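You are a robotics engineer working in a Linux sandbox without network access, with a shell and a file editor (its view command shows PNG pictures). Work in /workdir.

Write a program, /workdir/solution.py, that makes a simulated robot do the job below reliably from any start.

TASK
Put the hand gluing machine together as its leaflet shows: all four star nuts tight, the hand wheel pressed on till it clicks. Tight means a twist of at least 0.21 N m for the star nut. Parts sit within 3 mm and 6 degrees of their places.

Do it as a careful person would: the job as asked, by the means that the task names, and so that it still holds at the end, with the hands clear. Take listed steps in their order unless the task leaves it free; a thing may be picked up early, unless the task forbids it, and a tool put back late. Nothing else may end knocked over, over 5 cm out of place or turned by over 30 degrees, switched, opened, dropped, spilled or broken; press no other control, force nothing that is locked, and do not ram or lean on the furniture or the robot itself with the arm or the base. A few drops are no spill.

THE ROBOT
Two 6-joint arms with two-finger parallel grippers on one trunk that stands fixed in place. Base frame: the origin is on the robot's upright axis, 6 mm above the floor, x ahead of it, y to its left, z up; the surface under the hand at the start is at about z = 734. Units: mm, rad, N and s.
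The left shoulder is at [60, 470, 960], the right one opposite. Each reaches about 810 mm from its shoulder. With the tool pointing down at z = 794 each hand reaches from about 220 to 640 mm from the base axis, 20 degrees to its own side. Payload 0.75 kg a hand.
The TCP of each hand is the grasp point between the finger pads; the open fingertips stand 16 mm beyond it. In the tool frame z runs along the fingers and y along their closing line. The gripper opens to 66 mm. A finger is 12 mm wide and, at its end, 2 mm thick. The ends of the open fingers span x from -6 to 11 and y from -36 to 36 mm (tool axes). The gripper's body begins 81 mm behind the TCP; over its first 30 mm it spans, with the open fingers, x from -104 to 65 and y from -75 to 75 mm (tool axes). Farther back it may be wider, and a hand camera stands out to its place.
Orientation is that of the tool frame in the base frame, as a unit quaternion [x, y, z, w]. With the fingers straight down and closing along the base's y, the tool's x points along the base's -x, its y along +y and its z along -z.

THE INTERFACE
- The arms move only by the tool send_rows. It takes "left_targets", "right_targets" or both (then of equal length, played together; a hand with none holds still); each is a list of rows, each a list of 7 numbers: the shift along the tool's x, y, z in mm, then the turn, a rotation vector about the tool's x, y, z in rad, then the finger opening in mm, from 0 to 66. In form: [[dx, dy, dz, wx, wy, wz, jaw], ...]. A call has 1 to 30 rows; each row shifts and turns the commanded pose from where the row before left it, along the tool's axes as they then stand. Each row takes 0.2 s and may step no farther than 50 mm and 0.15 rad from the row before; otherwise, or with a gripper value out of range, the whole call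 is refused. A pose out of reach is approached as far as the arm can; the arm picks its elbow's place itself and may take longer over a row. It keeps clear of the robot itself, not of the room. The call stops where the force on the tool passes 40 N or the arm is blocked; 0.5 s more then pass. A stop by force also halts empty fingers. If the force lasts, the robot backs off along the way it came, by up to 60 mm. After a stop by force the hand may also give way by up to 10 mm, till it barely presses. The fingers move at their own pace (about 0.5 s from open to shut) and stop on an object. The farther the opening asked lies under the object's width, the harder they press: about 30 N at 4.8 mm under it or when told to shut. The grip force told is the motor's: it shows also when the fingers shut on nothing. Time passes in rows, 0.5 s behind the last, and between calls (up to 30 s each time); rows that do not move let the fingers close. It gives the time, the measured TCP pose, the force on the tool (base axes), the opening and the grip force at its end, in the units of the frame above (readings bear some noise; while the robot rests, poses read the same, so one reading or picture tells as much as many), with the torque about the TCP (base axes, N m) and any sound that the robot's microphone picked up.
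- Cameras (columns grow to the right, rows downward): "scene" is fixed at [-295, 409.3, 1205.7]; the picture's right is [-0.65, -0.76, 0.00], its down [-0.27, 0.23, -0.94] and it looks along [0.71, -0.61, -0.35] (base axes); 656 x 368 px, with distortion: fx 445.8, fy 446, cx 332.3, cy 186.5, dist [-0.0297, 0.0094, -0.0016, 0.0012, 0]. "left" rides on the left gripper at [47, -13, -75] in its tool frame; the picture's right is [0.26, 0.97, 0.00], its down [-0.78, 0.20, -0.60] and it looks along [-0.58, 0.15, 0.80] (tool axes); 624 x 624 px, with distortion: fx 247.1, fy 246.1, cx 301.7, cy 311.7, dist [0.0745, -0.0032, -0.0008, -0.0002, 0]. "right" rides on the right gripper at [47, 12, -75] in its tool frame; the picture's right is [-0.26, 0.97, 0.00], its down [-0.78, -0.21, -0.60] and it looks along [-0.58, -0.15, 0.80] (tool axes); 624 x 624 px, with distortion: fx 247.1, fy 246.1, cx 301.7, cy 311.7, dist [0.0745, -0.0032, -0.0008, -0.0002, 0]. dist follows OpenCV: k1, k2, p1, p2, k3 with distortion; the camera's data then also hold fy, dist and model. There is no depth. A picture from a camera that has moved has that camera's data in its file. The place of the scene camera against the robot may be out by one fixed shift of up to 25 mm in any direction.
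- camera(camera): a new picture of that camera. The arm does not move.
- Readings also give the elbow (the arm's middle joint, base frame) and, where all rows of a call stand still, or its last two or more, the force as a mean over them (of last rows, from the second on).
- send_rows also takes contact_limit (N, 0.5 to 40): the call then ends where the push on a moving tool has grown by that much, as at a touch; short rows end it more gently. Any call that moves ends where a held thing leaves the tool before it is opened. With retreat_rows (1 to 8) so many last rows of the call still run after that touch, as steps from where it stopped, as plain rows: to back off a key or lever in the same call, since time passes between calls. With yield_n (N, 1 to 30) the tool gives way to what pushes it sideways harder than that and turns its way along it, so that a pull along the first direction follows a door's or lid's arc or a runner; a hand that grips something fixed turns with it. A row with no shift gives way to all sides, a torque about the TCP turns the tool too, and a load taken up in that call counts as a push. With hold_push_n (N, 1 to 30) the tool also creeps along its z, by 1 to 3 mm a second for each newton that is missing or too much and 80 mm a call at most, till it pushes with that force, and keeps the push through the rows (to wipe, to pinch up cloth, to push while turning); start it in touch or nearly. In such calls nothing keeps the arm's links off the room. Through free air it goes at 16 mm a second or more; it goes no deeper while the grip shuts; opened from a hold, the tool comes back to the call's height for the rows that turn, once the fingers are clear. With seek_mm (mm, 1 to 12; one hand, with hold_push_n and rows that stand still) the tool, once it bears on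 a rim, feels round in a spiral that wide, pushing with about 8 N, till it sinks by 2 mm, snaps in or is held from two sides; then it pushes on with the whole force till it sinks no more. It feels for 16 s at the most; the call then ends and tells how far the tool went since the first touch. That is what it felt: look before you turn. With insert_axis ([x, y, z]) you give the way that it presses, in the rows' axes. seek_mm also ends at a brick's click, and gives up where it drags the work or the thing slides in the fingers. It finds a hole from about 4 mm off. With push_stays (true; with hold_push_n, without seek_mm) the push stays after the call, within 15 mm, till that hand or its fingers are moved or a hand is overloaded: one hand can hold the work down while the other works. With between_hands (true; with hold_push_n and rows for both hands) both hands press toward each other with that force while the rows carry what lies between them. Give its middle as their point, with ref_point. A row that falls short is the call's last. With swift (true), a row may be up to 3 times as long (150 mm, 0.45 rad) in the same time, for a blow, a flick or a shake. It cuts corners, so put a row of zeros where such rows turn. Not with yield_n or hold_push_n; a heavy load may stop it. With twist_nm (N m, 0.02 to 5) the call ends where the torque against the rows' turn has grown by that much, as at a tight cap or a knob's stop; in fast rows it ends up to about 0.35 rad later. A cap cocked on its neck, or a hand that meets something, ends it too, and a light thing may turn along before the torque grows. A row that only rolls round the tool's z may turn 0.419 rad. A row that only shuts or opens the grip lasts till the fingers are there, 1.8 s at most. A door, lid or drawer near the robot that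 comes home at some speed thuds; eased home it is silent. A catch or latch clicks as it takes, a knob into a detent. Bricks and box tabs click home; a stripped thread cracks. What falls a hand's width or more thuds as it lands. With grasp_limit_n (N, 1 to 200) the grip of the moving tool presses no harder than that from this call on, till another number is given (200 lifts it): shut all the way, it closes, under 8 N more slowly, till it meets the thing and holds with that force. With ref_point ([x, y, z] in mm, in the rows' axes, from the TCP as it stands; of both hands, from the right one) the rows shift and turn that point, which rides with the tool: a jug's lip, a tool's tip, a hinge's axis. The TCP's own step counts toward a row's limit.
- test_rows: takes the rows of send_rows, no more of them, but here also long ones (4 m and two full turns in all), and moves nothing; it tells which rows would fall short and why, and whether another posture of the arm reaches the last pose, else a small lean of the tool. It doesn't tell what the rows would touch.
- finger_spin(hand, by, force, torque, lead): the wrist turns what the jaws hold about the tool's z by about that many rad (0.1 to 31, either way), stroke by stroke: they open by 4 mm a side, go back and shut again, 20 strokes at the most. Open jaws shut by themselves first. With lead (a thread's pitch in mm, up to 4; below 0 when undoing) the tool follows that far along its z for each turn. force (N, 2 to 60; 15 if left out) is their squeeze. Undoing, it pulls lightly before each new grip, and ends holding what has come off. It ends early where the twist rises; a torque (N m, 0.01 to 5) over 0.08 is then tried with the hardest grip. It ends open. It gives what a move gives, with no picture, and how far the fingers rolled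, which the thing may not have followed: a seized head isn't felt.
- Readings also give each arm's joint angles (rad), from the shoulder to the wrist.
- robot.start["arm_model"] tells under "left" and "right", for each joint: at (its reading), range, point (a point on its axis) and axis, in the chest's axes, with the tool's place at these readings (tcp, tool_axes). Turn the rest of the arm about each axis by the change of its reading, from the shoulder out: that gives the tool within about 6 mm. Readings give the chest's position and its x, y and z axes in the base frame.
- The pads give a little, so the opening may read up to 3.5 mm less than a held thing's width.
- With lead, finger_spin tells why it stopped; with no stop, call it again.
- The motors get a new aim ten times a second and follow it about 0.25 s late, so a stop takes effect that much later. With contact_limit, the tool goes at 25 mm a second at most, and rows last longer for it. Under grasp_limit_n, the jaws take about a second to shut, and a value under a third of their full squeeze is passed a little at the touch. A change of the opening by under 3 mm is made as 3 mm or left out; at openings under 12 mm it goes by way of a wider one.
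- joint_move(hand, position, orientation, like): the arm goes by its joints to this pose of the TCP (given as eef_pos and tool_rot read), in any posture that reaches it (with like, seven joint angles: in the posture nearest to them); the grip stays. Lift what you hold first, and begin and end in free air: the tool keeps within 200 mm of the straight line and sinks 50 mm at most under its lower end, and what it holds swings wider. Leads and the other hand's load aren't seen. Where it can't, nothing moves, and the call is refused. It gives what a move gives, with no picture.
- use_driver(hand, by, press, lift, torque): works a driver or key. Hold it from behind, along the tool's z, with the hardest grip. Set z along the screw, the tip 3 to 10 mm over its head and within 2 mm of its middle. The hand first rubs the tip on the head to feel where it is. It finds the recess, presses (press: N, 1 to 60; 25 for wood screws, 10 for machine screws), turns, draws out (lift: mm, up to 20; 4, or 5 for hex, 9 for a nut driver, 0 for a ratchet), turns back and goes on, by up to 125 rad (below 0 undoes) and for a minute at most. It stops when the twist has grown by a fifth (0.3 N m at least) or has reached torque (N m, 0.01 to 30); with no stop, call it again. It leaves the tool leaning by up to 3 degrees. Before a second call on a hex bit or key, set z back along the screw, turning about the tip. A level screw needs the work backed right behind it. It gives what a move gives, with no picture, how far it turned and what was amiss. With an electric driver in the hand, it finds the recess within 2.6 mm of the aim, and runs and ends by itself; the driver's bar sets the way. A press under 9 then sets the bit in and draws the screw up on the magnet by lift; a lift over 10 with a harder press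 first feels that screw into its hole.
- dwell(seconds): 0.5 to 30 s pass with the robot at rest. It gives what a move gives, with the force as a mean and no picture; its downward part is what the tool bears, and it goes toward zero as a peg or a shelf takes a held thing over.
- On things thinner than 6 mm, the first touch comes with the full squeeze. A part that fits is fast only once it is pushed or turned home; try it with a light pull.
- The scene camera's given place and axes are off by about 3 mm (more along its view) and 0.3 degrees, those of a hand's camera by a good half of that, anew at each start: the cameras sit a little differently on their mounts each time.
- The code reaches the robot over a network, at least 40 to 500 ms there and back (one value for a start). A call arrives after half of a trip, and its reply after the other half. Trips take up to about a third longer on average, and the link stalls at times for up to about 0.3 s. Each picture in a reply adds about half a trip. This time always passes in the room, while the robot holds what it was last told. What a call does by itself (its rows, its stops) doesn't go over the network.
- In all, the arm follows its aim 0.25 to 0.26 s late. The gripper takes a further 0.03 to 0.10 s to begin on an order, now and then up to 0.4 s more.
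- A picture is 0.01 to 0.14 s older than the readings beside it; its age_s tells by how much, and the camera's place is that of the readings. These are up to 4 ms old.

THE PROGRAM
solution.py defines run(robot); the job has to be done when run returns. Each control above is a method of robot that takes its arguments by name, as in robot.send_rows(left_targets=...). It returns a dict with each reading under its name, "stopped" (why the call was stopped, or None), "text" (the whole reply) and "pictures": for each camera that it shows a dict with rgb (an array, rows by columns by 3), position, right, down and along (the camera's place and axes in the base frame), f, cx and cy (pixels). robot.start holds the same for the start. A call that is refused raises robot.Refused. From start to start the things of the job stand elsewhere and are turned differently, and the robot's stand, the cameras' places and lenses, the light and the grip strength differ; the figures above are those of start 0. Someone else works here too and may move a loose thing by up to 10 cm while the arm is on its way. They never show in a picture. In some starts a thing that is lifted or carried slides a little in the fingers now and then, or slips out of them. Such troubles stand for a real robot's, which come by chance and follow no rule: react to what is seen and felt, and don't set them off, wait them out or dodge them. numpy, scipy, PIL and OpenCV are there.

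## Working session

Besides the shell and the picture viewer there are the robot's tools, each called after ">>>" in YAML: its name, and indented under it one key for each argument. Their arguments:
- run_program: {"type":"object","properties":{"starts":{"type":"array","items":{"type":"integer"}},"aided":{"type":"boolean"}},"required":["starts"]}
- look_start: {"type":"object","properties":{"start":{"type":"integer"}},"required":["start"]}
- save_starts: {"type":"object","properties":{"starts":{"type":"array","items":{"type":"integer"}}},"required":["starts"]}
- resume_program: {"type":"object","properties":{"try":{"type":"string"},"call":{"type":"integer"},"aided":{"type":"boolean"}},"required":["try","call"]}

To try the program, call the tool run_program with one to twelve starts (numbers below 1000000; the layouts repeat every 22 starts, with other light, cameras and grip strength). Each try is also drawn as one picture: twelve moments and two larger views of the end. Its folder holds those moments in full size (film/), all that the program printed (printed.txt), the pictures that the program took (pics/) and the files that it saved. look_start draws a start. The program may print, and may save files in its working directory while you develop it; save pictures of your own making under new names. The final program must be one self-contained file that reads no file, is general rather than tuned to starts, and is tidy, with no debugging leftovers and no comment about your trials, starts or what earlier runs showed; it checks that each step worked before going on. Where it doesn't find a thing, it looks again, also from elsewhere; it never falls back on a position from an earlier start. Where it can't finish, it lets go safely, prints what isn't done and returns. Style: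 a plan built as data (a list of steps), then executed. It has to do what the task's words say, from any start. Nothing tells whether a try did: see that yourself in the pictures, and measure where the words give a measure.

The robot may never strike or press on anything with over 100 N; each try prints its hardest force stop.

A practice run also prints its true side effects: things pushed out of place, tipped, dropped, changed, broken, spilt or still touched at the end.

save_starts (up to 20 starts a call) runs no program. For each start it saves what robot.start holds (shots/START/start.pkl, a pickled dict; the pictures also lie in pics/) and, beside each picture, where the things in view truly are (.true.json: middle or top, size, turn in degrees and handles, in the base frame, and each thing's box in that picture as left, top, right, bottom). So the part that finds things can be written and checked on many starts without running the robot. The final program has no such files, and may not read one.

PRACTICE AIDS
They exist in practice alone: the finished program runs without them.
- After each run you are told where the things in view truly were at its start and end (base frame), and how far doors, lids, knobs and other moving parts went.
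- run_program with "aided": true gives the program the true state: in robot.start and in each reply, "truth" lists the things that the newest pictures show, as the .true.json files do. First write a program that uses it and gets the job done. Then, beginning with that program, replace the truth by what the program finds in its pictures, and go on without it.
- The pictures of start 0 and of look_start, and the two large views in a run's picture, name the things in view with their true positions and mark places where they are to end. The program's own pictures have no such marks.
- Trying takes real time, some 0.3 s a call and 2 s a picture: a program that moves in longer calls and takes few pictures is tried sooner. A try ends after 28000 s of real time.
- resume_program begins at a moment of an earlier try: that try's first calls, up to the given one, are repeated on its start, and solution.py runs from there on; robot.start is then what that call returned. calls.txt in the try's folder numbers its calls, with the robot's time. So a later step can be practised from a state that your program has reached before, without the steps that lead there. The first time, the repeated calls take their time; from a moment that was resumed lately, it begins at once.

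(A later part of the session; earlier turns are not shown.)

```bash
cd /workdir && cat src/a_base.py src/b_geom.py
```

```text
"""Puts the hand gluing machine together, step by step as its leaflet shows.

The arms first calibrate themselves on their own pictures.  Every thing is then found and
measured by fitting a model of it to the pictures, and the steps of PLAN are carried out,
each one checked before the next begins.  Units: mm, rad, N, s.
"""
import functools
import itertools
import operator
from dataclasses import dataclass

import cv2
import numpy as np
from scipy.optimize import least_squares
from scipy.spatial import ConvexHull
from scipy.spatial.transform import Rotation

X, Y, Z = np.eye(3)
DEG = np.pi / 180
OPEN = 66.0


LOG = [False]  #DEV
def log(*a):  #DEV
    if LOG[0]: print(*a, flush=True)  #DEV
class Trouble(Exception):
    """Something did not go as planned; the step may be tried again."""


# ---------------------------------------------------------------- poses

def rot(vector):
    return Rotation.from_rotvec(np.array(vector, float)).as_matrix()


def rotvec(matrix):
    return Rotation.from_matrix(matrix[..., :3, :3].copy()).as_rotvec()


def pose(place=(0, 0, 0), turn=(0, 0, 0)):
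    """A 4 x 4 pose from a place and a rotation vector or matrix."""
    turn = np.asarray(turn, float)
    result = np.eye(4)
    result[:3, :3] = turn if turn.ndim == 2 else rot(turn)
    result[:3, 3] = place
    return result


def inv(a):
    return np.linalg.inv(a)


def apply(a, points):
    return np.asarray(points) @ a[:3, :3].T + a[:3, 3]


def norm(v):
    return np.sqrt(np.einsum("...i,...i", v, v))


def unit(v):
    return v / np.maximum(norm(v), 1e-9)[..., None]


def shifted(a, by):
    return pose(by) @ a


def heading(v):
    return np.arctan2(v[..., 1], v[..., 0])


def wrap(angle):
    return (angle + np.pi) % (2 * np.pi) - np.pi


def between(a, b, share):
    """The pose that share of the way from a to b."""
    return pose(a[:3, 3] + share * (b[:3, 3] - a[:3, 3]), a[:3, :3] @ rot(share * rotvec(inv(a) @ b)))


def difference(a, b):
    """The shift and the turn that take pose b to pose a, in the axes that both are given in."""
    return np.concatenate([a[..., :3, 3] - b[:3, 3], rotvec(a[..., :3, :3] @ b[:3, :3].T)], -1)


def pointing_down(yaw, pitch=0.0, roll=0.0):
    """Tool axes: fingers down, turned by yaw, then swung forward by pitch and sideways by roll."""
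    return rot(yaw * Z) @ rot(-pitch * Y) @ rot(roll * X) @ np.diag([-1.0, 1, -1])


# ---------------------------------------------------------------- kinematics

class Chain:
    """One arm's joints and camera, corrected by the errors that calibration finds."""

    JOINTS = [0, 1, 3, 4, 5, 6]

    def __init__(self, start, name):
        model = start["arm_model"][name]
        points = np.array(model["point"])
        self.sign = np.sign(model["axis"][0][2])
        self.shoulder = points[1] + np.round(start["chest position"])
        self.upper, self.fore = norm(points[3] - points[1]), norm(points[5] - points[3])
        self.hand = norm(model["tcp"] - points[5])
        self.crank = model["at"][3] - np.arccos(unit(points[3] - points[1]) @ unit(points[5] - points[3]))
        self.range = np.array(model["range"])[self.JOINTS]
        self.mount = inv(read_tool(start, name)) @ read_camera(start["pictures"][name])
        self.correct(np.zeros(18))

    def correct(self, errors):
        """Takes the six joints' offsets, then shift and turn of the camera, then those of the arm's foot."""
        self.errors, self.offset = errors, errors[:6]
        self.camera = shifted(self.mount, errors[6:9]) @ pose(turn=errors[9:12])
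        self.foot = pose(self.shoulder + errors[12:15], errors[15:])

    def links(self, q):
        """Elbow, wrist and tool pose for joint readings q (one set or many)."""
        q = (q + self.offset)[..., None]
        swing = self.foot[:3, :3] @ rot(self.sign * q[..., 0, :] * Z)
        elbow = self.foot[:3, 3] + self.upper * (swing @ rot((q[..., 1, :] + self.crank) * Y))[..., 2]
        axes = swing @ rot((q[..., 1, :] + q[..., 2, :]) * Y)
        wrist = elbow + self.fore * axes[..., 2]
        axes = axes @ rot(self.sign * q[..., 3, :] * Z) @ rot(q[..., 4, :] * Y) @ rot(self.sign * q[..., 5, :] * Z)
        tool = np.zeros(axes.shape[:-2] + (4, 4))
        tool[..., :3, :3], tool[..., :3, 3], tool[..., 3, 3] = axes, wrist + self.hand * axes[..., 2], 1
        return elbow, wrist, tool

    def forward(self, q):
        return self.links(q)[2]

    def slopes(self, q, point):
        """The pose of a point of the tool, and how it shifts and turns with each joint."""
        place, *moved = self.forward(q + 1e-5 * np.eye(7, 6, -1)) @ pose(point)
        return place, difference(np.array(moved), place).T * 1e5

    def inverse(self, tool):
        """Joint readings for tool poses (one or many), and the room left to the nearest limit (rad)."""
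        tool = inv(self.foot) @ tool
        reach = tool[..., :3, 3] - self.hand * tool[..., :3, 2]
        cosine = (norm(reach) ** 2 - self.upper ** 2 - self.fore ** 2) / (2 * self.upper * self.fore)
        bend = np.arccos(np.clip(cosine, -1, 1))
        lean = np.arctan2(norm(reach[..., :2]), reach[..., 2])
        lean = lean - np.arctan2(self.fore * np.sin(bend), self.upper + self.fore * np.cos(bend))
        swing = heading(reach)
        arm = rot(swing[..., None] * Z) @ rot((lean + bend)[..., None] * Y)
        w = np.swapaxes(arm, -1, -2) @ tool[..., :3, :3]
        q = np.stack([self.sign * swing, lean - self.crank, bend + self.crank,
                      self.sign * np.arctan2(w[..., 1, 2], w[..., 0, 2]), np.arccos(np.clip(w[..., 2, 2], -1, 1)),
                      self.sign * np.arctan2(w[..., 2, 1], -w[..., 2, 0])], -1) - self.offset
        room = np.minimum(q - self.range[:, 0], self.range[:, 1] - q).min(-1) - 0.08
        return q, np.min([room, bend - 0.36, q[..., 4] - 0.3, 1.75 - abs(q[..., 3]), 1.9 - abs(swing)], axis=0)


def read_tool(reply, name):
    return pose(reply[name + "_eef_pos"], Rotation.from_quat(reply[name + "_tool_rot"]).as_matrix())


# ---------------------------------------------------------------- pictures

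def read_camera(data):
    axes = np.column_stack([data["right"], data["down"], data["along"]])
    return pose(data["position"], Rotation.from_matrix(axes).as_matrix())


class Picture:
    """A hand camera's picture, with the posture and the opening at which it was taken."""

    TONES = 20 * np.sqrt(np.arange(256, dtype=np.float32) + 10)

    def __init__(self, data, chain, angles, opening):
        self.rgb = np.ascontiguousarray(data["rgb"])
        self.focal, self.middle = np.array([data["f"], data["fy"]]), np.array([data["cx"], data["cy"]])
        self.dist = np.array(data["dist"], float)
        self.chain, self.angles, self.opening = chain, angles, opening
        self.place()

    def place(self):
        self.tool = self.chain.forward(self.angles)
        self.pose = self.tool @ self.chain.camera
        self.eye = self.pose[:3, 3]

    def project(self, points):
        """Pixels of points; those far out of view come out at (-99, -99)."""
        local = (points - self.eye) @ self.pose[:3, :3]
        depth = np.maximum(local[..., 2], 1e-3)
        x, y = local[..., 0] / depth, local[..., 1] / depth
        k1, k2, p1, p2 = self.dist[:4]
        r = x * x + y * y
        gain = 1 + r * (k1 + r * k2)
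        pixels = np.stack([x * gain + 2 * p1 * x * y + p2 * (r + 2 * x * x),
                           y * gain + 2 * p2 * x * y + p1 * (r + 2 * y * y)], -1) * self.focal + self.middle
        return np.where((r < 4)[..., None], pixels, -99)

    def inside(self, pixels, border=3):
        return ((pixels > border) & (pixels < np.array(self.rgb.shape[1::-1]) - 1 - border)).all(-1)

    def gradients(self, pixels):
        """Colour gradients along columns and rows at an array of pixels, with dark tones stretched."""
        low = np.clip(pixels[:, [0, -1]].min((0, 1)) - 4, 0, np.array(self.rgb.shape[1::-1]) - 8).astype(int)
        high = np.maximum(pixels[:, [0, -1]].max((0, 1)) + 6, low + 8).astype(int)
        tones = cv2.GaussianBlur(cv2.LUT(self.rgb[low[1]:high[1], low[0]:high[0]], self.TONES), (0, 0), 0.6)
        return [sample(cv2.Scharr(tones, -1, dx, 1 - dx, scale=1 / 32), pixels - low) for dx in (1, 0)]

    def rays(self, pixels):
        """Unit directions of pixels in the camera's own axes."""
        matrix = np.array([[self.focal[0], 0, self.middle[0]], [0, self.focal[1], self.middle[1]], [0, 0, 1]])
        flat = cv2.undistortPointsIter(np.array(pixels, float).reshape(-1, 1, 2), matrix, self.dist,
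                                       None, None, (cv2.TERM_CRITERIA_COUNT, 30, 0))[:, 0]
        return unit(np.column_stack([flat, np.ones(len(flat))]))


def sample(image, pixels):
    """The image's values at a two-dimensional array of pixels."""
    return cv2.remap(image, pixels.astype(np.float32), None, cv2.INTER_LINEAR)
from a_base import *
# ---------------------------------------------------------------- shapes

class Shape:
    """A union of convex solids, each given by its corners, with round holes (middle, normal, radius)."""

    def __init__(self, solids, holes=(), step=2.0):
        self.solids, self.corners = solids, np.vstack(solids)
        self.low, self.high = self.corners.min(0), self.corners.max(0)
        self.middle = (self.low + self.high) / 2
        self.radius = norm(self.corners - self.middle).max()
        hulls = [ConvexHull(solid) for solid in solids]
        faces = [np.unique(hull.equations.round(4), axis=0) for hull in hulls]
        self.faces = np.vstack(faces)
        self.first = np.cumsum([0] + [len(f) for f in faces[:-1]])
        edges = np.concatenate([self.hull_edges(hull, step) for hull in hulls])
        point, _, one, other = edges.transpose(1, 0, 2)
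        free = (self.distance(point + 0.3 * one - 0.1 * other) > 0) & (self.distance(point + 0.3 * other - 0.1 * one) > 0)
        self.edges = np.concatenate([edges[free]] + [self.hole_edges(*hole) for hole in holes])
        self.cloud = thinned(np.vstack([self.corners, point]), 4.0)

    @staticmethod
    def hull_edges(hull, step):
        """Samples along a solid's edges: point, direction, and the normals of the two faces that meet."""
        found = []
        for i, k in itertools.product(range(len(hull.simplices)), range(3)):
            one, other = hull.equations[[i, hull.neighbors[i, k]], :3]
            if hull.neighbors[i, k] > i and one @ other < 0.995:
                a, b = hull.points[np.delete(hull.simplices[i], k)]
                count = max(1, int(norm(b - a) / step))
                found += [(a + (b - a) * (n + 0.5) / count, unit(b - a), one, other) for n in range(count)]
        return np.array(found)

    @staticmethod
    def hole_edges(middle, normal, radius):
        spokes = rot(np.outer(np.arange(24) * 15 * DEG, normal)) @ X
        return np.array([(middle + radius * s, np.cross(normal, s), normal, normal) for s in spokes])

    def distance(self, points):
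        """How far points lie outside the shape, at the least; negative inside."""
        heights = points @ self.faces[:, :3].T + self.faces[:, 3]
        return np.maximum.reduceat(heights, self.first, axis=-1).min(-1)

    def hides(self, eye, points):
        """Whether the shape stands between the eye and each of the points."""
        at_eye = self.faces[:, :3] @ eye + self.faces[:, 3]
        rate = (points - eye) @ self.faces[:, :3].T + 1e-9
        cross = -at_eye / rate
        enter = np.maximum.reduceat(np.where(rate < 0, cross, 0), self.first, axis=1)
        leave = np.minimum.reduceat(np.where(rate > 0, cross, 1), self.first, axis=1)
        return (enter < leave).any(1)

    def outline(self, eye):
        """The edges that show from the eye: points, directions, outward directions, and which are contours."""
        point, along, one, other = self.edges.transpose(1, 0, 2)
        view = unit(eye - point)
        front, back = (view * one).sum(1), (view * other).sum(1)
        fold = (one * other).sum(1)
        contour = front * back < 0
        keep = contour | ((np.minimum(front, back) > 0.12) & ((fold < 0.6) | (fold > 0.999)))
        return point[keep], along[keep], unit(one + other)[keep], contour[keep]


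def thinned(points, cell):
    return points[np.unique(np.floor(points / cell), axis=0, return_index=True)[1]]


def box(x, y, z):
    """Corners of a box; each side is a pair of bounds or a half width."""
    return np.array(list(itertools.product(*[(-v, v) if np.isscalar(v) else v for v in (x, y, z)])), float)


def turned(profile, x=0.0, y=0.0, sides=20):
    """Corners of an upright round solid from (height, radius) pairs."""
    angles = np.arange(sides) * 2 * np.pi / sides
    return np.array([(x + r * np.cos(a), y + r * np.sin(a), z) for z, r in profile for a in angles])


def along_y(profile, sides=24):
    return turned(profile, sides=sides)[:, [0, 2, 1]]


def stacked(*levels):
    """Corners of a solid from rectangles (x bounds, y bounds, height)."""
    return np.vstack([box(x, y, (z,)) for x, y, z in levels])


def mirrored(solid, axes):
    """The solid and its mirror images across the named axes."""
    return [solid * [sx, sy, 1] for sx in ((1, -1) if "x" in axes else (1,)) for sy in ((1, -1) if "y" in axes else (1,))]


def lobes(count, inner, outer, low, high):
    """The solids of a star-shaped knob."""
    half = np.pi / count
    lobe = np.array([(r * np.cos(a), r * np.sin(a), z) for z in (low, high)
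                     for a, r in ((0, -1), (-half, inner), (-half / 5, outer), (half / 5, outer), (half, inner))])
    return [lobe @ rot(2 * half * k * Z).T for k in range(count)]


def finger_solids(opening):
    finger = stacked(((-0.5, 9.5), (0, 2), 16), ((-21, 23), (5, 26), -35), ((-28, 29), (7, 29), -52), (20, (7, 30), -78))
    return mirrored(finger + opening / 2 * Y, "y")


BODY = [box(20, 76, (-101, -76)), box((-40, 32), 42, (-135, -80)), box((-119, -38), 25, (-142, -96)),
        box((20, 66), 25, (-95, -67)), turned([(-230, 44), (-130, 44)], sides=8)]


@functools.cache
def hand_shape(opening, with_body=True):
    return Shape(finger_solids(opening) + (BODY if with_body else []), step=8.0)


# ---------------------------------------------------------------- fitting models to pictures

def in_sight(picture, points, screens):
    """Which points show in the picture, behind neither its own fingers nor a (shape, pose) of screens."""
    seen = picture.inside(picture.project(points))
    for shape, place in [(hand_shape(round(picture.opening - 2.5), False), picture.tool), *screens]:
        local, eye = apply(inv(place), points), apply(inv(place), picture.eye)
        near = seen & (norm(np.cross(unit(local - eye), shape.middle - eye)) < shape.radius)
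        if near.any():
            seen[near] = ~shape.hides(eye, local[near])
    return seen


def free_view(picture, margin):
    """A mask of the pixels that lie at least `margin` pixels from the hand's own fingers."""
    mask = np.ones(picture.rgb.shape[:2], np.uint8)
    mask[-35:] = 0
    for finger in finger_solids(picture.opening):
        points = np.concatenate([np.linspace(a, b, 12) for a, b in itertools.combinations(finger, 2)])
        pixels = picture.project(apply(picture.tool, points))
        cv2.fillConvexPoly(mask, cv2.convexHull(pixels[pixels[:, 0] != -99].astype(np.int32)), 0)
    return cv2.erode(mask, np.ones((2 * margin + 1, 2 * margin + 1)))


def edge_matches(picture, shape, place, screens, reach):
    """Looks across each edge of the placed shape for edges in the picture, up to `reach` mm away.

    Returns for each edge sample how its pixel moves across the edge with a shift and a turn of
    the shape, pixels per mm, and the offsets and strengths of the picture's edges beside it.
    """
    point, along, outward, _ = shape.outline(apply(inv(place), picture.eye))
    seen = in_sight(picture, apply(place, point + 0.6 * outward), [(shape, place), *screens])
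    point, along = point[seen], along[seen]
    if len(point) < 8:
        return None
    pixel = picture.project(apply(place, point))
    moves = np.stack([picture.project(apply(place, point + 0.1 * axis)) - pixel for axis in (X, Y, Z)], -1) * 10
    tangent = np.einsum("nij,nj->ni", moves, along)
    scale = np.sqrt((moves ** 2).sum((1, 2)) / 2)
    weight = np.minimum(norm(tangent) / scale, 1)
    tangent = unit(tangent)
    normal = tangent[:, ::-1] * [1, -1]
    slope = np.einsum("ni,nij->nj", normal, moves)
    span = min(reach * np.median(scale) + 2, 25)
    steps = np.arange(-span, span + 0.1, 0.5)
    strip = pixel[:, None] + steps[:, None] * normal[:, None]
    gx, gy = picture.gradients(strip)
    across = norm(gx * normal[:, :1, None] + gy * normal[:, 1:, None])
    aside = norm(gx * tangent[:, :1, None] + gy * tangent[:, 1:, None])
    before, here, after = across[:, :-2], across[:, 1:-1], across[:, 2:]
    peak = (here > before) & (here >= after) & (here > 1.5 * aside[:, 1:-1]) & picture.inside(strip[:, 1:-1])
    offset = steps[1:-1] + 0.25 * (after - before) / np.maximum(2 * here - before - after, 1e-6)
    strength = peak * here ** 2 / (here ** 2 + 25)
    best = np.argsort(-strength, axis=1)[:, :6]
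    return (np.hstack([slope, np.cross(point - shape.middle, slope)]), scale, weight,
            np.take_along_axis(offset * peak, best, 1), np.take_along_axis(strength, best, 1))


def moved_by(shape, place, change):
    """The pose after a shift and a turn about the shape's middle, in the shape's own axes."""
    return place @ pose(shape.middle + change[:3], change[3:]) @ pose(-shape.middle)


def fit(shape, place, pictures, slack, axes=None, screens=(), reach=3.0, prior=None):
    """Fits a shape's pose to the edges in the pictures; returns it with a score from 0 to 1.

    `slack` tells how far the pose may well lie from `prior`, as shifts and turns in `axes`.
    """
    prior = place if prior is None else prior
    axes = pose(apply(prior, shape.middle)) if axes is None else axes

    def strain(candidate):
        error = inv(axes) @ candidate @ inv(prior) @ axes
        return np.r_[error[:3, 3], rotvec(error)] / slack

    score = 0.0
    for span in (reach, max(reach / 3, 1.0), 0.8):
        matches = [m for m in (edge_matches(p, shape, place, screens, span) for p in pictures) if m]
        if not matches:
            return place, 0.0
        slopes, scale, weight, offset, strength = (np.concatenate(m) for m in zip(*matches))
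        pull = strain(place)
        spring = np.column_stack([strain(moved_by(shape, place, 1e-4 * e)) - pull for e in np.eye(6)]) * 1e4
        change = np.zeros(6)
        for share in np.geomspace(0.7, 0.15, 10):
            width = np.maximum(share * span * scale, 0.7)[:, None]
            belief = strength * np.exp(-0.5 * ((offset - (slopes @ change)[:, None]) / width) ** 2)
            aim = (belief * offset).sum(1) / (belief.sum(1) + 1e-9)
            trust = weight * belief.sum(1) / (belief.sum(1) + 0.5) / np.maximum(width[:, 0], 1.2) ** 2
            change = np.linalg.solve((slopes.T * trust) @ slopes + spring.T @ spring,
                                     slopes.T @ (trust * aim) - spring.T @ pull)
        miss = (offset - (slopes @ change)[:, None]) / np.maximum(0.5 * scale, 0.9)[:, None]
        score = weight @ (strength * np.exp(-0.5 * miss ** 2)).max(1) / (weight.sum() + 3)
        place = moved_by(shape, place, change)
    return place, score
```

```bash
cd /workdir && cat src/c_arm.py src/d_calib.py src/e_models.py
```

```text
from b_geom import *
# ---------------------------------------------------------------- moving an arm

class Arm:
    """Moves one arm along joint paths, leading each joint by what sag and friction make it trail."""

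    def __init__(self, robot, name):
        self.robot, self.name = robot, name
        self.nominal, self.chain = Chain(robot.start, name), Chain(robot.start, name)
        self.aim, self.adrift = read_tool(robot.start, name), False
        self.opening = OPEN
        self.bias, self.way = np.zeros(6), np.zeros(6)
        self.read(robot.start)
        self.goal = self.angles

    def read(self, reply):
        self.reply = reply
        rough = np.array(reply[self.name + "_joint angles"])[Chain.JOINTS]
        tool, slopes = self.nominal.slopes(rough, np.zeros(3))
        weights = np.array([20, 20, 20, 1700, 1700, 1700])
        error = difference(read_tool(reply, self.name), tool) * weights
        self.angles = rough + np.linalg.lstsq(np.vstack([slopes * weights[:, None], 1700 * np.eye(6)]), np.r_[error, np.zeros(6)])[0]
        self.tool = self.chain.forward(self.angles)
        self.width = reply[self.name + "_grip_width"]

    def picture(self):
        data = self.robot.camera(camera=self.name)["pictures"][self.name]
        angles = self.nominal.inverse(read_camera(data) @ inv(self.chain.mount))[0]
        return Picture(data, self.chain, angles, self.width)

    def lead(self, q):
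        """How far the command has to lie ahead of posture q, given the ways that the joints last moved."""
        reach = norm((self.nominal.links(q)[1] - self.nominal.shoulder)[:2])
        sag = np.array([0, reach / 25 - 2.5, 1, 4, 2, -3])
        play = np.array([0.6, 3.5 + reach / 32, 6.5, 1.2, 1, 0.8])
        return 1e-3 * (self.way * play - sag) - self.bias

    def lose_aim(self):
        """After a call that left the commanded pose unknown, estimates it from where the arm stands."""
        self.goal, self.way, self.adrift = self.angles, np.zeros(6), True
        self.aim = self.nominal.forward(self.angles + self.lead(self.angles))

    def regain_aim(self):
        """In free air, makes the commanded pose known again."""
        if self.adrift:
            self.read(self.robot.joint_move(hand=self.name, position=self.aim[:3, 3].tolist(),
                                            orientation=Rotation.from_matrix(self.aim[:3, :3]).as_quat().tolist(),
                                            like=list(self.reply[self.name + "_joint angles"])))
            self.goal, self.bias, self.adrift = self.angles, np.zeros(6), False

    def send(self, aims, rest=0, **options):
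        """Sends the rows that take the commanded pose through the aims, and `rest` still ones."""
        poses = [self.aim]
        for aim in aims:
            last = poses[-1]
            change = abs(difference(inv(last) @ aim, np.eye(4)))
            rolls_only = change[:5].max() < 1e-6
            count = int(max(norm(change[:3]) / 48, norm(change[3:]) / (0.41 if rolls_only else 0.145))) + 1
            poses += [between(last, aim, (n + 1) / count) for n in range(count)]
        poses += poses[-1:] * rest
        rows = [[*difference(inv(a) @ b, np.eye(4)).round(7).tolist(), float(self.opening)] for a, b in zip(poses, poses[1:])]
        for first in range(0, len(rows), 30):
            self.read(self.robot.send_rows(**{self.name + "_targets": rows[first:first + 30]}, **options))
            if self.reply["stopped"]:
                self.lose_aim()
                raise Trouble(f"the {self.name} arm was stopped: {self.reply['stopped']}")
        self.aim = poses[-1]

    def follow(self, path, free=True, rest=0, **options):
        """Goes through postures, a row each.  In free air it learns how far the joints end up off them."""
        aims = []
        for goal in path:
            self.way = np.clip(self.way + (goal - self.goal) / 6e-4, -1, 1)
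            self.goal = goal
            aims.append(goal + self.lead(goal))
        self.send(self.nominal.forward(np.clip(aims, *self.nominal.range.T)), rest, **options)
        if free:
            self.bias = np.clip(self.bias + self.angles - self.goal, -0.05, 0.05)
            self.goal = self.angles

    def paced(self, postures, speed):
        """Rows along a chain of postures, easing in and out, at about `speed` mm a row at most."""
        postures = np.array(postures)
        tools = self.chain.forward(postures)
        turns = np.maximum(norm(rotvec(inv(tools[:-1]) @ tools[1:])), 0.7 * abs(np.diff(postures, axis=0)).max(1))
        lengths = np.r_[0, np.cumsum(np.maximum(norm(np.diff(tools[:, :3, 3], axis=0)), 280 * turns) + 1e-6)]
        count = int(lengths[-1] / speed + min(lengths[-1] / 6, 2)) + 1
        rates = np.minimum(np.minimum(np.arange(count), np.arange(count)[::-1]) + 1, 3)
        marks = np.cumsum(rates) / rates.sum() * lengths[-1]
        return np.column_stack([np.interp(marks, lengths, column) for column in postures.T])

    def line(self, target, speed=15, **options):
        """Moves the tool straight to a pose."""
        start = self.chain.forward(self.goal)
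        postures = self.chain.inverse(np.array([between(start, target, share) for share in np.linspace(0, 1, 8)]))[0]
        self.follow(self.paced(postures, speed), **options)

    def settle(self, target, point, tolerance, tries=6):
        """Nudges the joints till a point of the tool is where the target pose has it, within (x, y, z) mm.

        The shoulder and the elbow, which stick, are left alone where the other joints will do.
        """
        weights = 1 / np.r_[tolerance, [0.012 + 0.012 * min(tolerance)] * 3]
        for _ in range(tries):
            place, slopes = self.chain.slopes(self.angles, point)
            error = difference(target @ pose(point), place) * weights
            log("    settle", error / weights * [1, 1, 1, 1e3, 1e3, 1e3])  #DEV
            if norm(error[:3]) < 1 and norm(error[3:]) < 1.5:
                break
            options = []
            for held in ([], [1], [2], [1, 2]):
                used = slopes * weights[:, None]
                used[:, held] = 0
                step = np.linalg.solve(used.T @ used + 400 * np.eye(6), used.T @ error)
                options.append((norm(used @ step - error) ** 2 + (step * self.way < 0)[1:3] @ [0.4, 0.2] - 0.03 * len(held), step))
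            self.follow([self.angles + min(options, key=operator.itemgetter(0))[1]])

    def grip(self, opening, **options):
        self.opening = min(opening, OPEN)
        self.send([], 2, **options)
from c_arm import *
# ---------------------------------------------------------------- calibration

def features(picture):
    """Rays and descriptors of the picture's distinct spots, away from the hand's own fingers."""
    finder = cv2.SIFT_create(1800, contrastThreshold=0.012, enable_precise_upscale=True)
    spots, looks = finder.detectAndCompute(cv2.cvtColor(picture.rgb, cv2.COLOR_RGB2GRAY), free_view(picture, 22))
    if len(spots) < 2:
        return np.zeros((0, 3)), np.zeros((0, 128), np.float32)
    return picture.rays([spot.pt for spot in spots]), np.sqrt(looks / looks.sum(1, keepdims=True))


def matched(pictures, found, tolerance):
    """Pairs of rays that show the same spot: the two pictures' numbers and the two rays."""
    numbers, rays = [], []
    for i, j in itertools.combinations(range(len(pictures)), 2):
        a, b = (found[k][0] @ pictures[k].pose[:3, :3].T for k in (i, j))
        base = pictures[j].eye - pictures[i].eye
        if norm(base) < 50 or min(len(a), len(b)) < 2:
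            continue
        alike = found[i][1] @ found[j][1].T
        alike *= abs(unit(np.cross(base, a)).astype(np.float32) @ b.T.astype(np.float32)) < max(tolerance, 0.1)
        rows, best = np.arange(len(a)), alike.argmax(1)
        first = alike[rows, best]
        mutual = first >= alike.max(0)[best]
        alike[rows, best] = 0
        good = mutual & (first > 0.85) & (1 - first < 0.5 * (1 - alike.max(1)))
        good &= (abs((unit(np.cross(base, a)) * b[best]).sum(1)) < tolerance) & ((a - b[best]) @ unit(base) > 0.03)
        if good.sum() >= 8:
            numbers += [(i, j)] * good.sum()
            rays.append(np.stack([found[i][0][good], found[j][0][best[good]]], 1))
    if not rays:
        raise Trouble("the pictures have nothing in common")
    return np.array(numbers), np.concatenate(rays)


def calibrate(chains, pictures):
    """Finds the joints' offsets and the cameras' true seats, so that all pictures agree with each other.

    Returns the spots that the pictures have in common, as points in the room.
    """
    usual = np.tile([0.008] * 3 + [0.045] * 3 + [2.5] * 3 + [0.003] * 3 + [2.5] * 3 + [0.005] * 3, len(chains))
    found = [features(picture) for picture in pictures]

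    def sight_lines(x):
        for chain, errors in zip(chains, (x * usual).reshape(len(chains), -1)):
            chain.correct(errors)
        for picture in pictures:
            picture.place()
        poses = np.array([picture.pose for picture in pictures])[numbers]
        a, b = np.einsum("nkij,nkj->kni", poses[..., :3, :3], rays)
        return poses[:, 0, :3, 3], poses[:, 1, :3, 3] - poses[:, 0, :3, 3], a, b

    def misses(x):
        _, base, a, b = sight_lines(x)
        return 250 * (np.cross(base, a) * b).sum(1) / np.hypot(norm(np.cross(base, a)), norm(np.cross(base, b)))

    x = np.concatenate([chain.errors for chain in chains]) / usual
    for tolerance, widths in ((0.2, np.geomspace(15, 0.7, 14)), (0.015, np.geomspace(1.5, 0.5, 12))):
        numbers, rays = matched(pictures, found, tolerance)
        _, pair, counts = np.unique(numbers, axis=0, return_inverse=True, return_counts=True)
        for width in widths:
            miss = misses(x)
            slopes = np.column_stack([misses(x + 1e-3 * e) - miss for e in np.eye(len(x))]) * 1e3
            trust = 1 / (1 + counts[pair] / 80) / (1 + (miss / width) ** 2 / 4) ** 2 / width ** 2
            x = x - np.linalg.solve((slopes.T * trust) @ slopes + np.eye(len(x)), slopes.T @ (trust * miss) + x)
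        miss = misses(x)
    if (abs(miss) < 0.5).mean() < 0.5:
        raise Trouble("the arms could not be calibrated")
    eye, base, a, b = sight_lines(x)
    across = np.cross(a, b)
    depth = (np.cross(base, b) * across).sum(1) / (across ** 2).sum(1)
    calibrate.info = len(miss), np.median(abs(miss)), np.bincount(numbers[abs(miss) < 1].ravel())  #DEV
    return (eye + depth[:, None] * a)[(abs(miss) < 0.6) & (norm(across) > 0.15)]
from d_calib import *
# ---------------------------------------------------------------- the machine and its parts
# In each model x runs from the machine's front to its back, y along the rollers and z up.

def frame_shape():
    def pin(x, y):
        return turned([(71, 3.9), (81, 3.9), (84, 2.5)], x, y, 12)

    post = stacked(((13.5, 50.1), (77.05, 90.85), 9.6), ((13.5, 40.6), (77.05, 90.85), 138.1),
                   ((17.2, 40.6), (78.95, 88.95), 142.2))
    fourfold = [post, turned([(141, 3.7), (165.3, 3.7), (166.3, 2.9)], 29, 84, 12), box((30.6, 36.7), (50.2, 62), (9, 19))]
    twofold = [box(14, (77.05, 90.85), (9, 25.8)), box((-67.5, -40.6), (38.4, 51.4), (9, 72.1)), pin(-54, 45),
               box((40.5, 67.6), (21.6, 34.4), (9, 72.1)), pin(54, 28)]
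    return Shape([box(79, 109, (0, 10.6))] + [s for solid in fourfold for s in mirrored(solid, "xy")]
                 + [s for solid in twofold for s in mirrored(solid, "y")], step=3.0)


def block_shape():
    def horn(x, y):
        return stacked(((3.5, x), y, 28.3), ((6.4, x), y, 31.4), ((6.4, x), y, 38.2), ((7.9, x), y, 41))

    flange = (7.65, 11.4)
    return Shape([box(12.9, 8.1, (0.5, 28.4))] + mirrored(box(17.7, flange, (0.5, 28.4)), "y")
                 + mirrored(horn(17.7, flange), "xy") + mirrored(horn(12.9, 8.1), "x"))


def roller_solids(end):
    return [along_y([(-63.7, 20), (63.7, 20)]), along_y([(-72, 4.9), (-69.3, 8), (69.3, 8), (72, 4.9)]),
            along_y([(-end, 3.9), (1.5 - end, 4.9), (97.8, 4.9)])]


def comb_shape():
    teeth = [np.vstack([box((-34,), (y - 1.3, y + 1.3), (0, 3.8)), box((-23.1,), (y - 4, y + 4), (0, 3.8))])
             for y in np.arange(-60, 61, 8)]
    return Shape([box((-23.2, 23), 64, (0, 3.8)), box((8.5, 19.6), 15.6, (1, 17.7))] + teeth,
                 [(np.array([0, y, 3.8]), Z, 4.3) for y in (-28, 28)])


@dataclass(eq=False)
class Kind:
    """A sort of part: its looks, its symmetry, how it is supplied and where it can be pinched."""

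    name: str
    count: int
    shape: Shape
    colour: list
    pinches: list       # each a point between the pads, the closing line, the width there and a handicap
    folds: int = 1      # it fits in this many ways round its z
    rolls: int = 1      # and in this many round its y
    raised: float = 0   # height of its origin over the bench, as supplied
    holder: tuple = ()  # the solids of what it is supplied on
    proof: float = 0.5  # the score of a fit that proves it is there

    def turns(self):
        """The turns after which it fits just as well."""
        return np.array([pose(turn=2 * np.pi * k / self.folds * Z) @ pose(turn=2 * np.pi * n / self.rolls * Y)
                         for k in range(self.folds) for n in range(self.rolls)])


def pinches(axes, width, xs=(0,), ys=(0,), zs=(0,), handicap=0.0):
    """Pinches on a grid of points; the farther from the first of them, the less they are liked."""
    points = np.array(list(itertools.product(xs, ys, zs)), float)
    return [(point, axis, width, handicap + 0.04 * norm(point - points[0])) for axis in axes for point in points]


def slanted(line, width, top, leans, skews):
    """Pinches whose closing line leans or lies askew, in degrees: good enough for fetching a part nearer."""
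    found = []
    for lean, skew in DEG * np.array(list(itertools.product(*({0, *a, *np.negative(a)} for a in (leans, skews))))):
        point = (top - 2 - width / 2 * np.tan(abs(lean))) * Z
        across = (width + 14 * np.sin(abs(skew))) / np.cos(skew) / np.cos(lean)
        found.append((point, rot(skew * Z) @ rot(lean * np.cross(Z, line)) @ line, 2 * round(across / 2 + 0.5),
                      ROUGH + 10 * abs(lean) + 5 * abs(skew)))
    return [pinch for pinch in found if pinch[3] > ROUGH]


ROUGH = 5  # pinches with a greater handicap do not hold a part square
GREEN, YELLOW, RED, GREY = [0], [1], [2], [3]
ASIDE = (0, -10, 10, -20, 20, -30, 30)
CRADLE = tuple(mirrored(box(38, (76, 92), (-27, 4)), "y"))
BATTENS = (box(30, 45, (-12, 0)),)
PLATFORM = box((-150, 180), 610, (772, 835))
LEAFLET_WIDTH, LEAFLET_HEIGHT = 420, 275

FRAME = frame_shape()
TROUGH = Kind("trough", 1, Shape(mirrored(box((28, 29.6), 69.4, (0, 35.7)), "x")
                                 + mirrored(box(29.6, (67.8, 69.4), (0, 35.7)), "y") + [box(29, 69, (0, 2))]),
              GREY, pinches([X], 59.2, ys=(0, -5, 5, -10, 10, -15, 15, -20, 20, -25, 25), zs=[31]) + pinches([X], 1.6, [28.8], ASIDE[:5], [28], handicap=3), folds=2)
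COMB = Kind("stripper comb", 1, comb_shape(), GREY, pinches([X], 11, [14], (0, -8, 8), [12]) + pinches([Y], 31.2, [14], zs=[12], handicap=1), raised=12, holder=BATTENS)
RUBBER = Kind("rubber roller", 1, Shape(roller_solids(97.8)), RED, pinches([X], 40, ys=ASIDE),
              folds=2, rolls=24, raised=27, holder=CRADLE)
PLATE = Kind("feed plate", 1, Shape([box((-23, 34), 63.9, (0, 4.1))] + mirrored(box((-23, 22), (59.4, 63.9), (4, 17.7)), "y"),
                                    [(np.array([0, y, 4.1]), Z, 4.3) for y in (-45, 45)]),
             RED, pinches([Y], 4.5, (0, -8, -16), [-61.6], [12]) + pinches([Y], 4.5, (0, -8, -16), [61.6], [12]),
             raised=12, holder=BATTENS)
STEEL = Kind("steel roller", 1, Shape(roller_solids(123.7) + [along_y([(-97, 4.9), (-99.7, 8), (-102.8, 8)])]),
             GREY, pinches([X], 40, ys=ASIDE), rolls=24, raised=27, holder=CRADLE, proof=0.48)
BAR = Kind("bridge bar", 2, Shape([np.vstack([box(42.9, 7, (0, 9.6)), box(38.9, 11, (0, 9.6))])],
                                  [(np.array([x, 0, 9.6]), Z, 4.6) for x in (-29, 29)]),
           GREEN, pinches([Y], 22, ASIDE, zs=(6.5, 8)) + slanted(Y, 22, 9.6, [], [15, 30, 45]), folds=2, proof=0.58)
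SPRING = Kind("rubber spring", 2, Shape([turned([(0, 8.8), (15.7, 8.8)], sides=24)], [(15.7 * Z, Z, 4.5)]),
              YELLOW, pinches([X], 17.6, zs=(9, 12)) + slanted(X, 17.6, 15.7, [10, 20], []), folds=24)
BLOCK = Kind("bearing block", 4, block_shape(), YELLOW,
             pinches([Y], 22.8, (0, -9, 9), zs=(23, 14)) + pinches([X], 35.4, ys=(0, -6, 6), zs=(22, 32), handicap=1)
             + slanted(Y, 22.8, 28, [12, 24], [25]) + slanted(X, 35.4, 41, [12, 24], []), folds=2, proof=0.42)
WHEEL = Kind("hand wheel", 1, Shape([s[:, [0, 2, 1]] for s in lobes(12, 23.8, 27.7, -7, 7)] + [along_y([(0, 12), (15, 12)])],
                                    [(-7 * Y, -Y, 5.4), (15 * Y, Y, 5.4)]),
             GREY + YELLOW, pinches([X], 55.4), rolls=12, raised=34, holder=(box(34, 15, (-34, -15)),), proof=0.37)
PAD = Kind("pressure pad", 2, Shape([box(12.9, 8.1, (0, 17.6)), turned([(17, 4.1), (24, 4.1), (27, 2.6)], sides=12)]
                                    + mirrored(box(17.7, (7.65, 11.4), (0, 17.6)), "y")),
           GREY, pinches([Y], 22.8, (0, -9, 9), zs=(9, 13)) + pinches([X], 35.4, ys=(-8, 8), zs=[11], handicap=1)
 + slanted(Y, 22.8, 17.6, [10, 20], [25]), folds=2)
NUT = Kind("star nut", 4, Shape(lobes(7, 13, 14.9, 6.4, 18) + [turned([(0, 8.4), (7, 8.4)])], [(18 * Z, Z, 4.15)]),
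           GREY, pinches([X], 29, zs=(10, 14)) + slanted(X, 29, 18, [8, 16], []), folds=7, proof=0.55)
KINDS = [TROUGH, COMB, RUBBER, PLATE, STEEL, BAR, SPRING, BLOCK, WHEEL, PAD, NUT]


@dataclass
class Step:
    """One part to be fitted.  Places are in the axes of the machine's frame."""

    where: str
    kind: Kind
    seat: tuple
    entry: float        # how far from its seat the part first meets what guides it
    start: float        # how far from its seat the straight way in begins
    slide: float = 0    # how far it may slide home by itself, where the hand cannot follow
    aside: float = 0    # its shift along x while it passes the rollers
    way: tuple = (0, 0, 1)
    action: str = "lower"


SIDES = (("left", 84), ("right", -84))
PLAN = [
    *[Step(f"low in the {side} slot", BLOCK, (0, y, 26), 116, 152, slide=60) for side, y in SIDES],
    Step("between its locators", TROUGH, (0, 0, 12), 7, 88, slide=4),
    Step("in the lower blocks", STEEL, (0, 0, 59), 13, 125, slide=6),
    *[Step(f"high in the {side} slot", BLOCK, (0, y, 67), 75, 111, slide=20) for side, y in SIDES],
    Step("in the upper blocks", RUBBER, (0, 0, 100), 13, 84, slide=6),
    *[Step(f"in the {side} slot", PAD, (0, y, 108), 34, 70, slide=14) for side, y in SIDES],
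    *[Step(f"on the {side} pad", SPRING, (0, y, 126), 9, 52, slide=3) for side, y in SIDES],
    *[Step(f"on the {side} studs", BAR, (0, y, 142), 24.5, 40, slide=6) for side, y in SIDES],
    *[Step(f"tight on the {end} {side} stud", NUT, (x, y, 152), 14.5, 34, action="screw")
      for side, y in SIDES for end, x in (("rear", 29), ("front", -29))],
    Step("on the rear pins", COMB, (54, 0, 72), 12, 65, slide=4, aside=5),
    Step("on the front pins", PLATE, (-54, 0, 72), 12, 65, slide=4, aside=-5),
    Step("clicked onto the shaft", WHEEL, (0, -117.8, 59), 21, 34, way=(0, -1, 0), action="press"),
]
```

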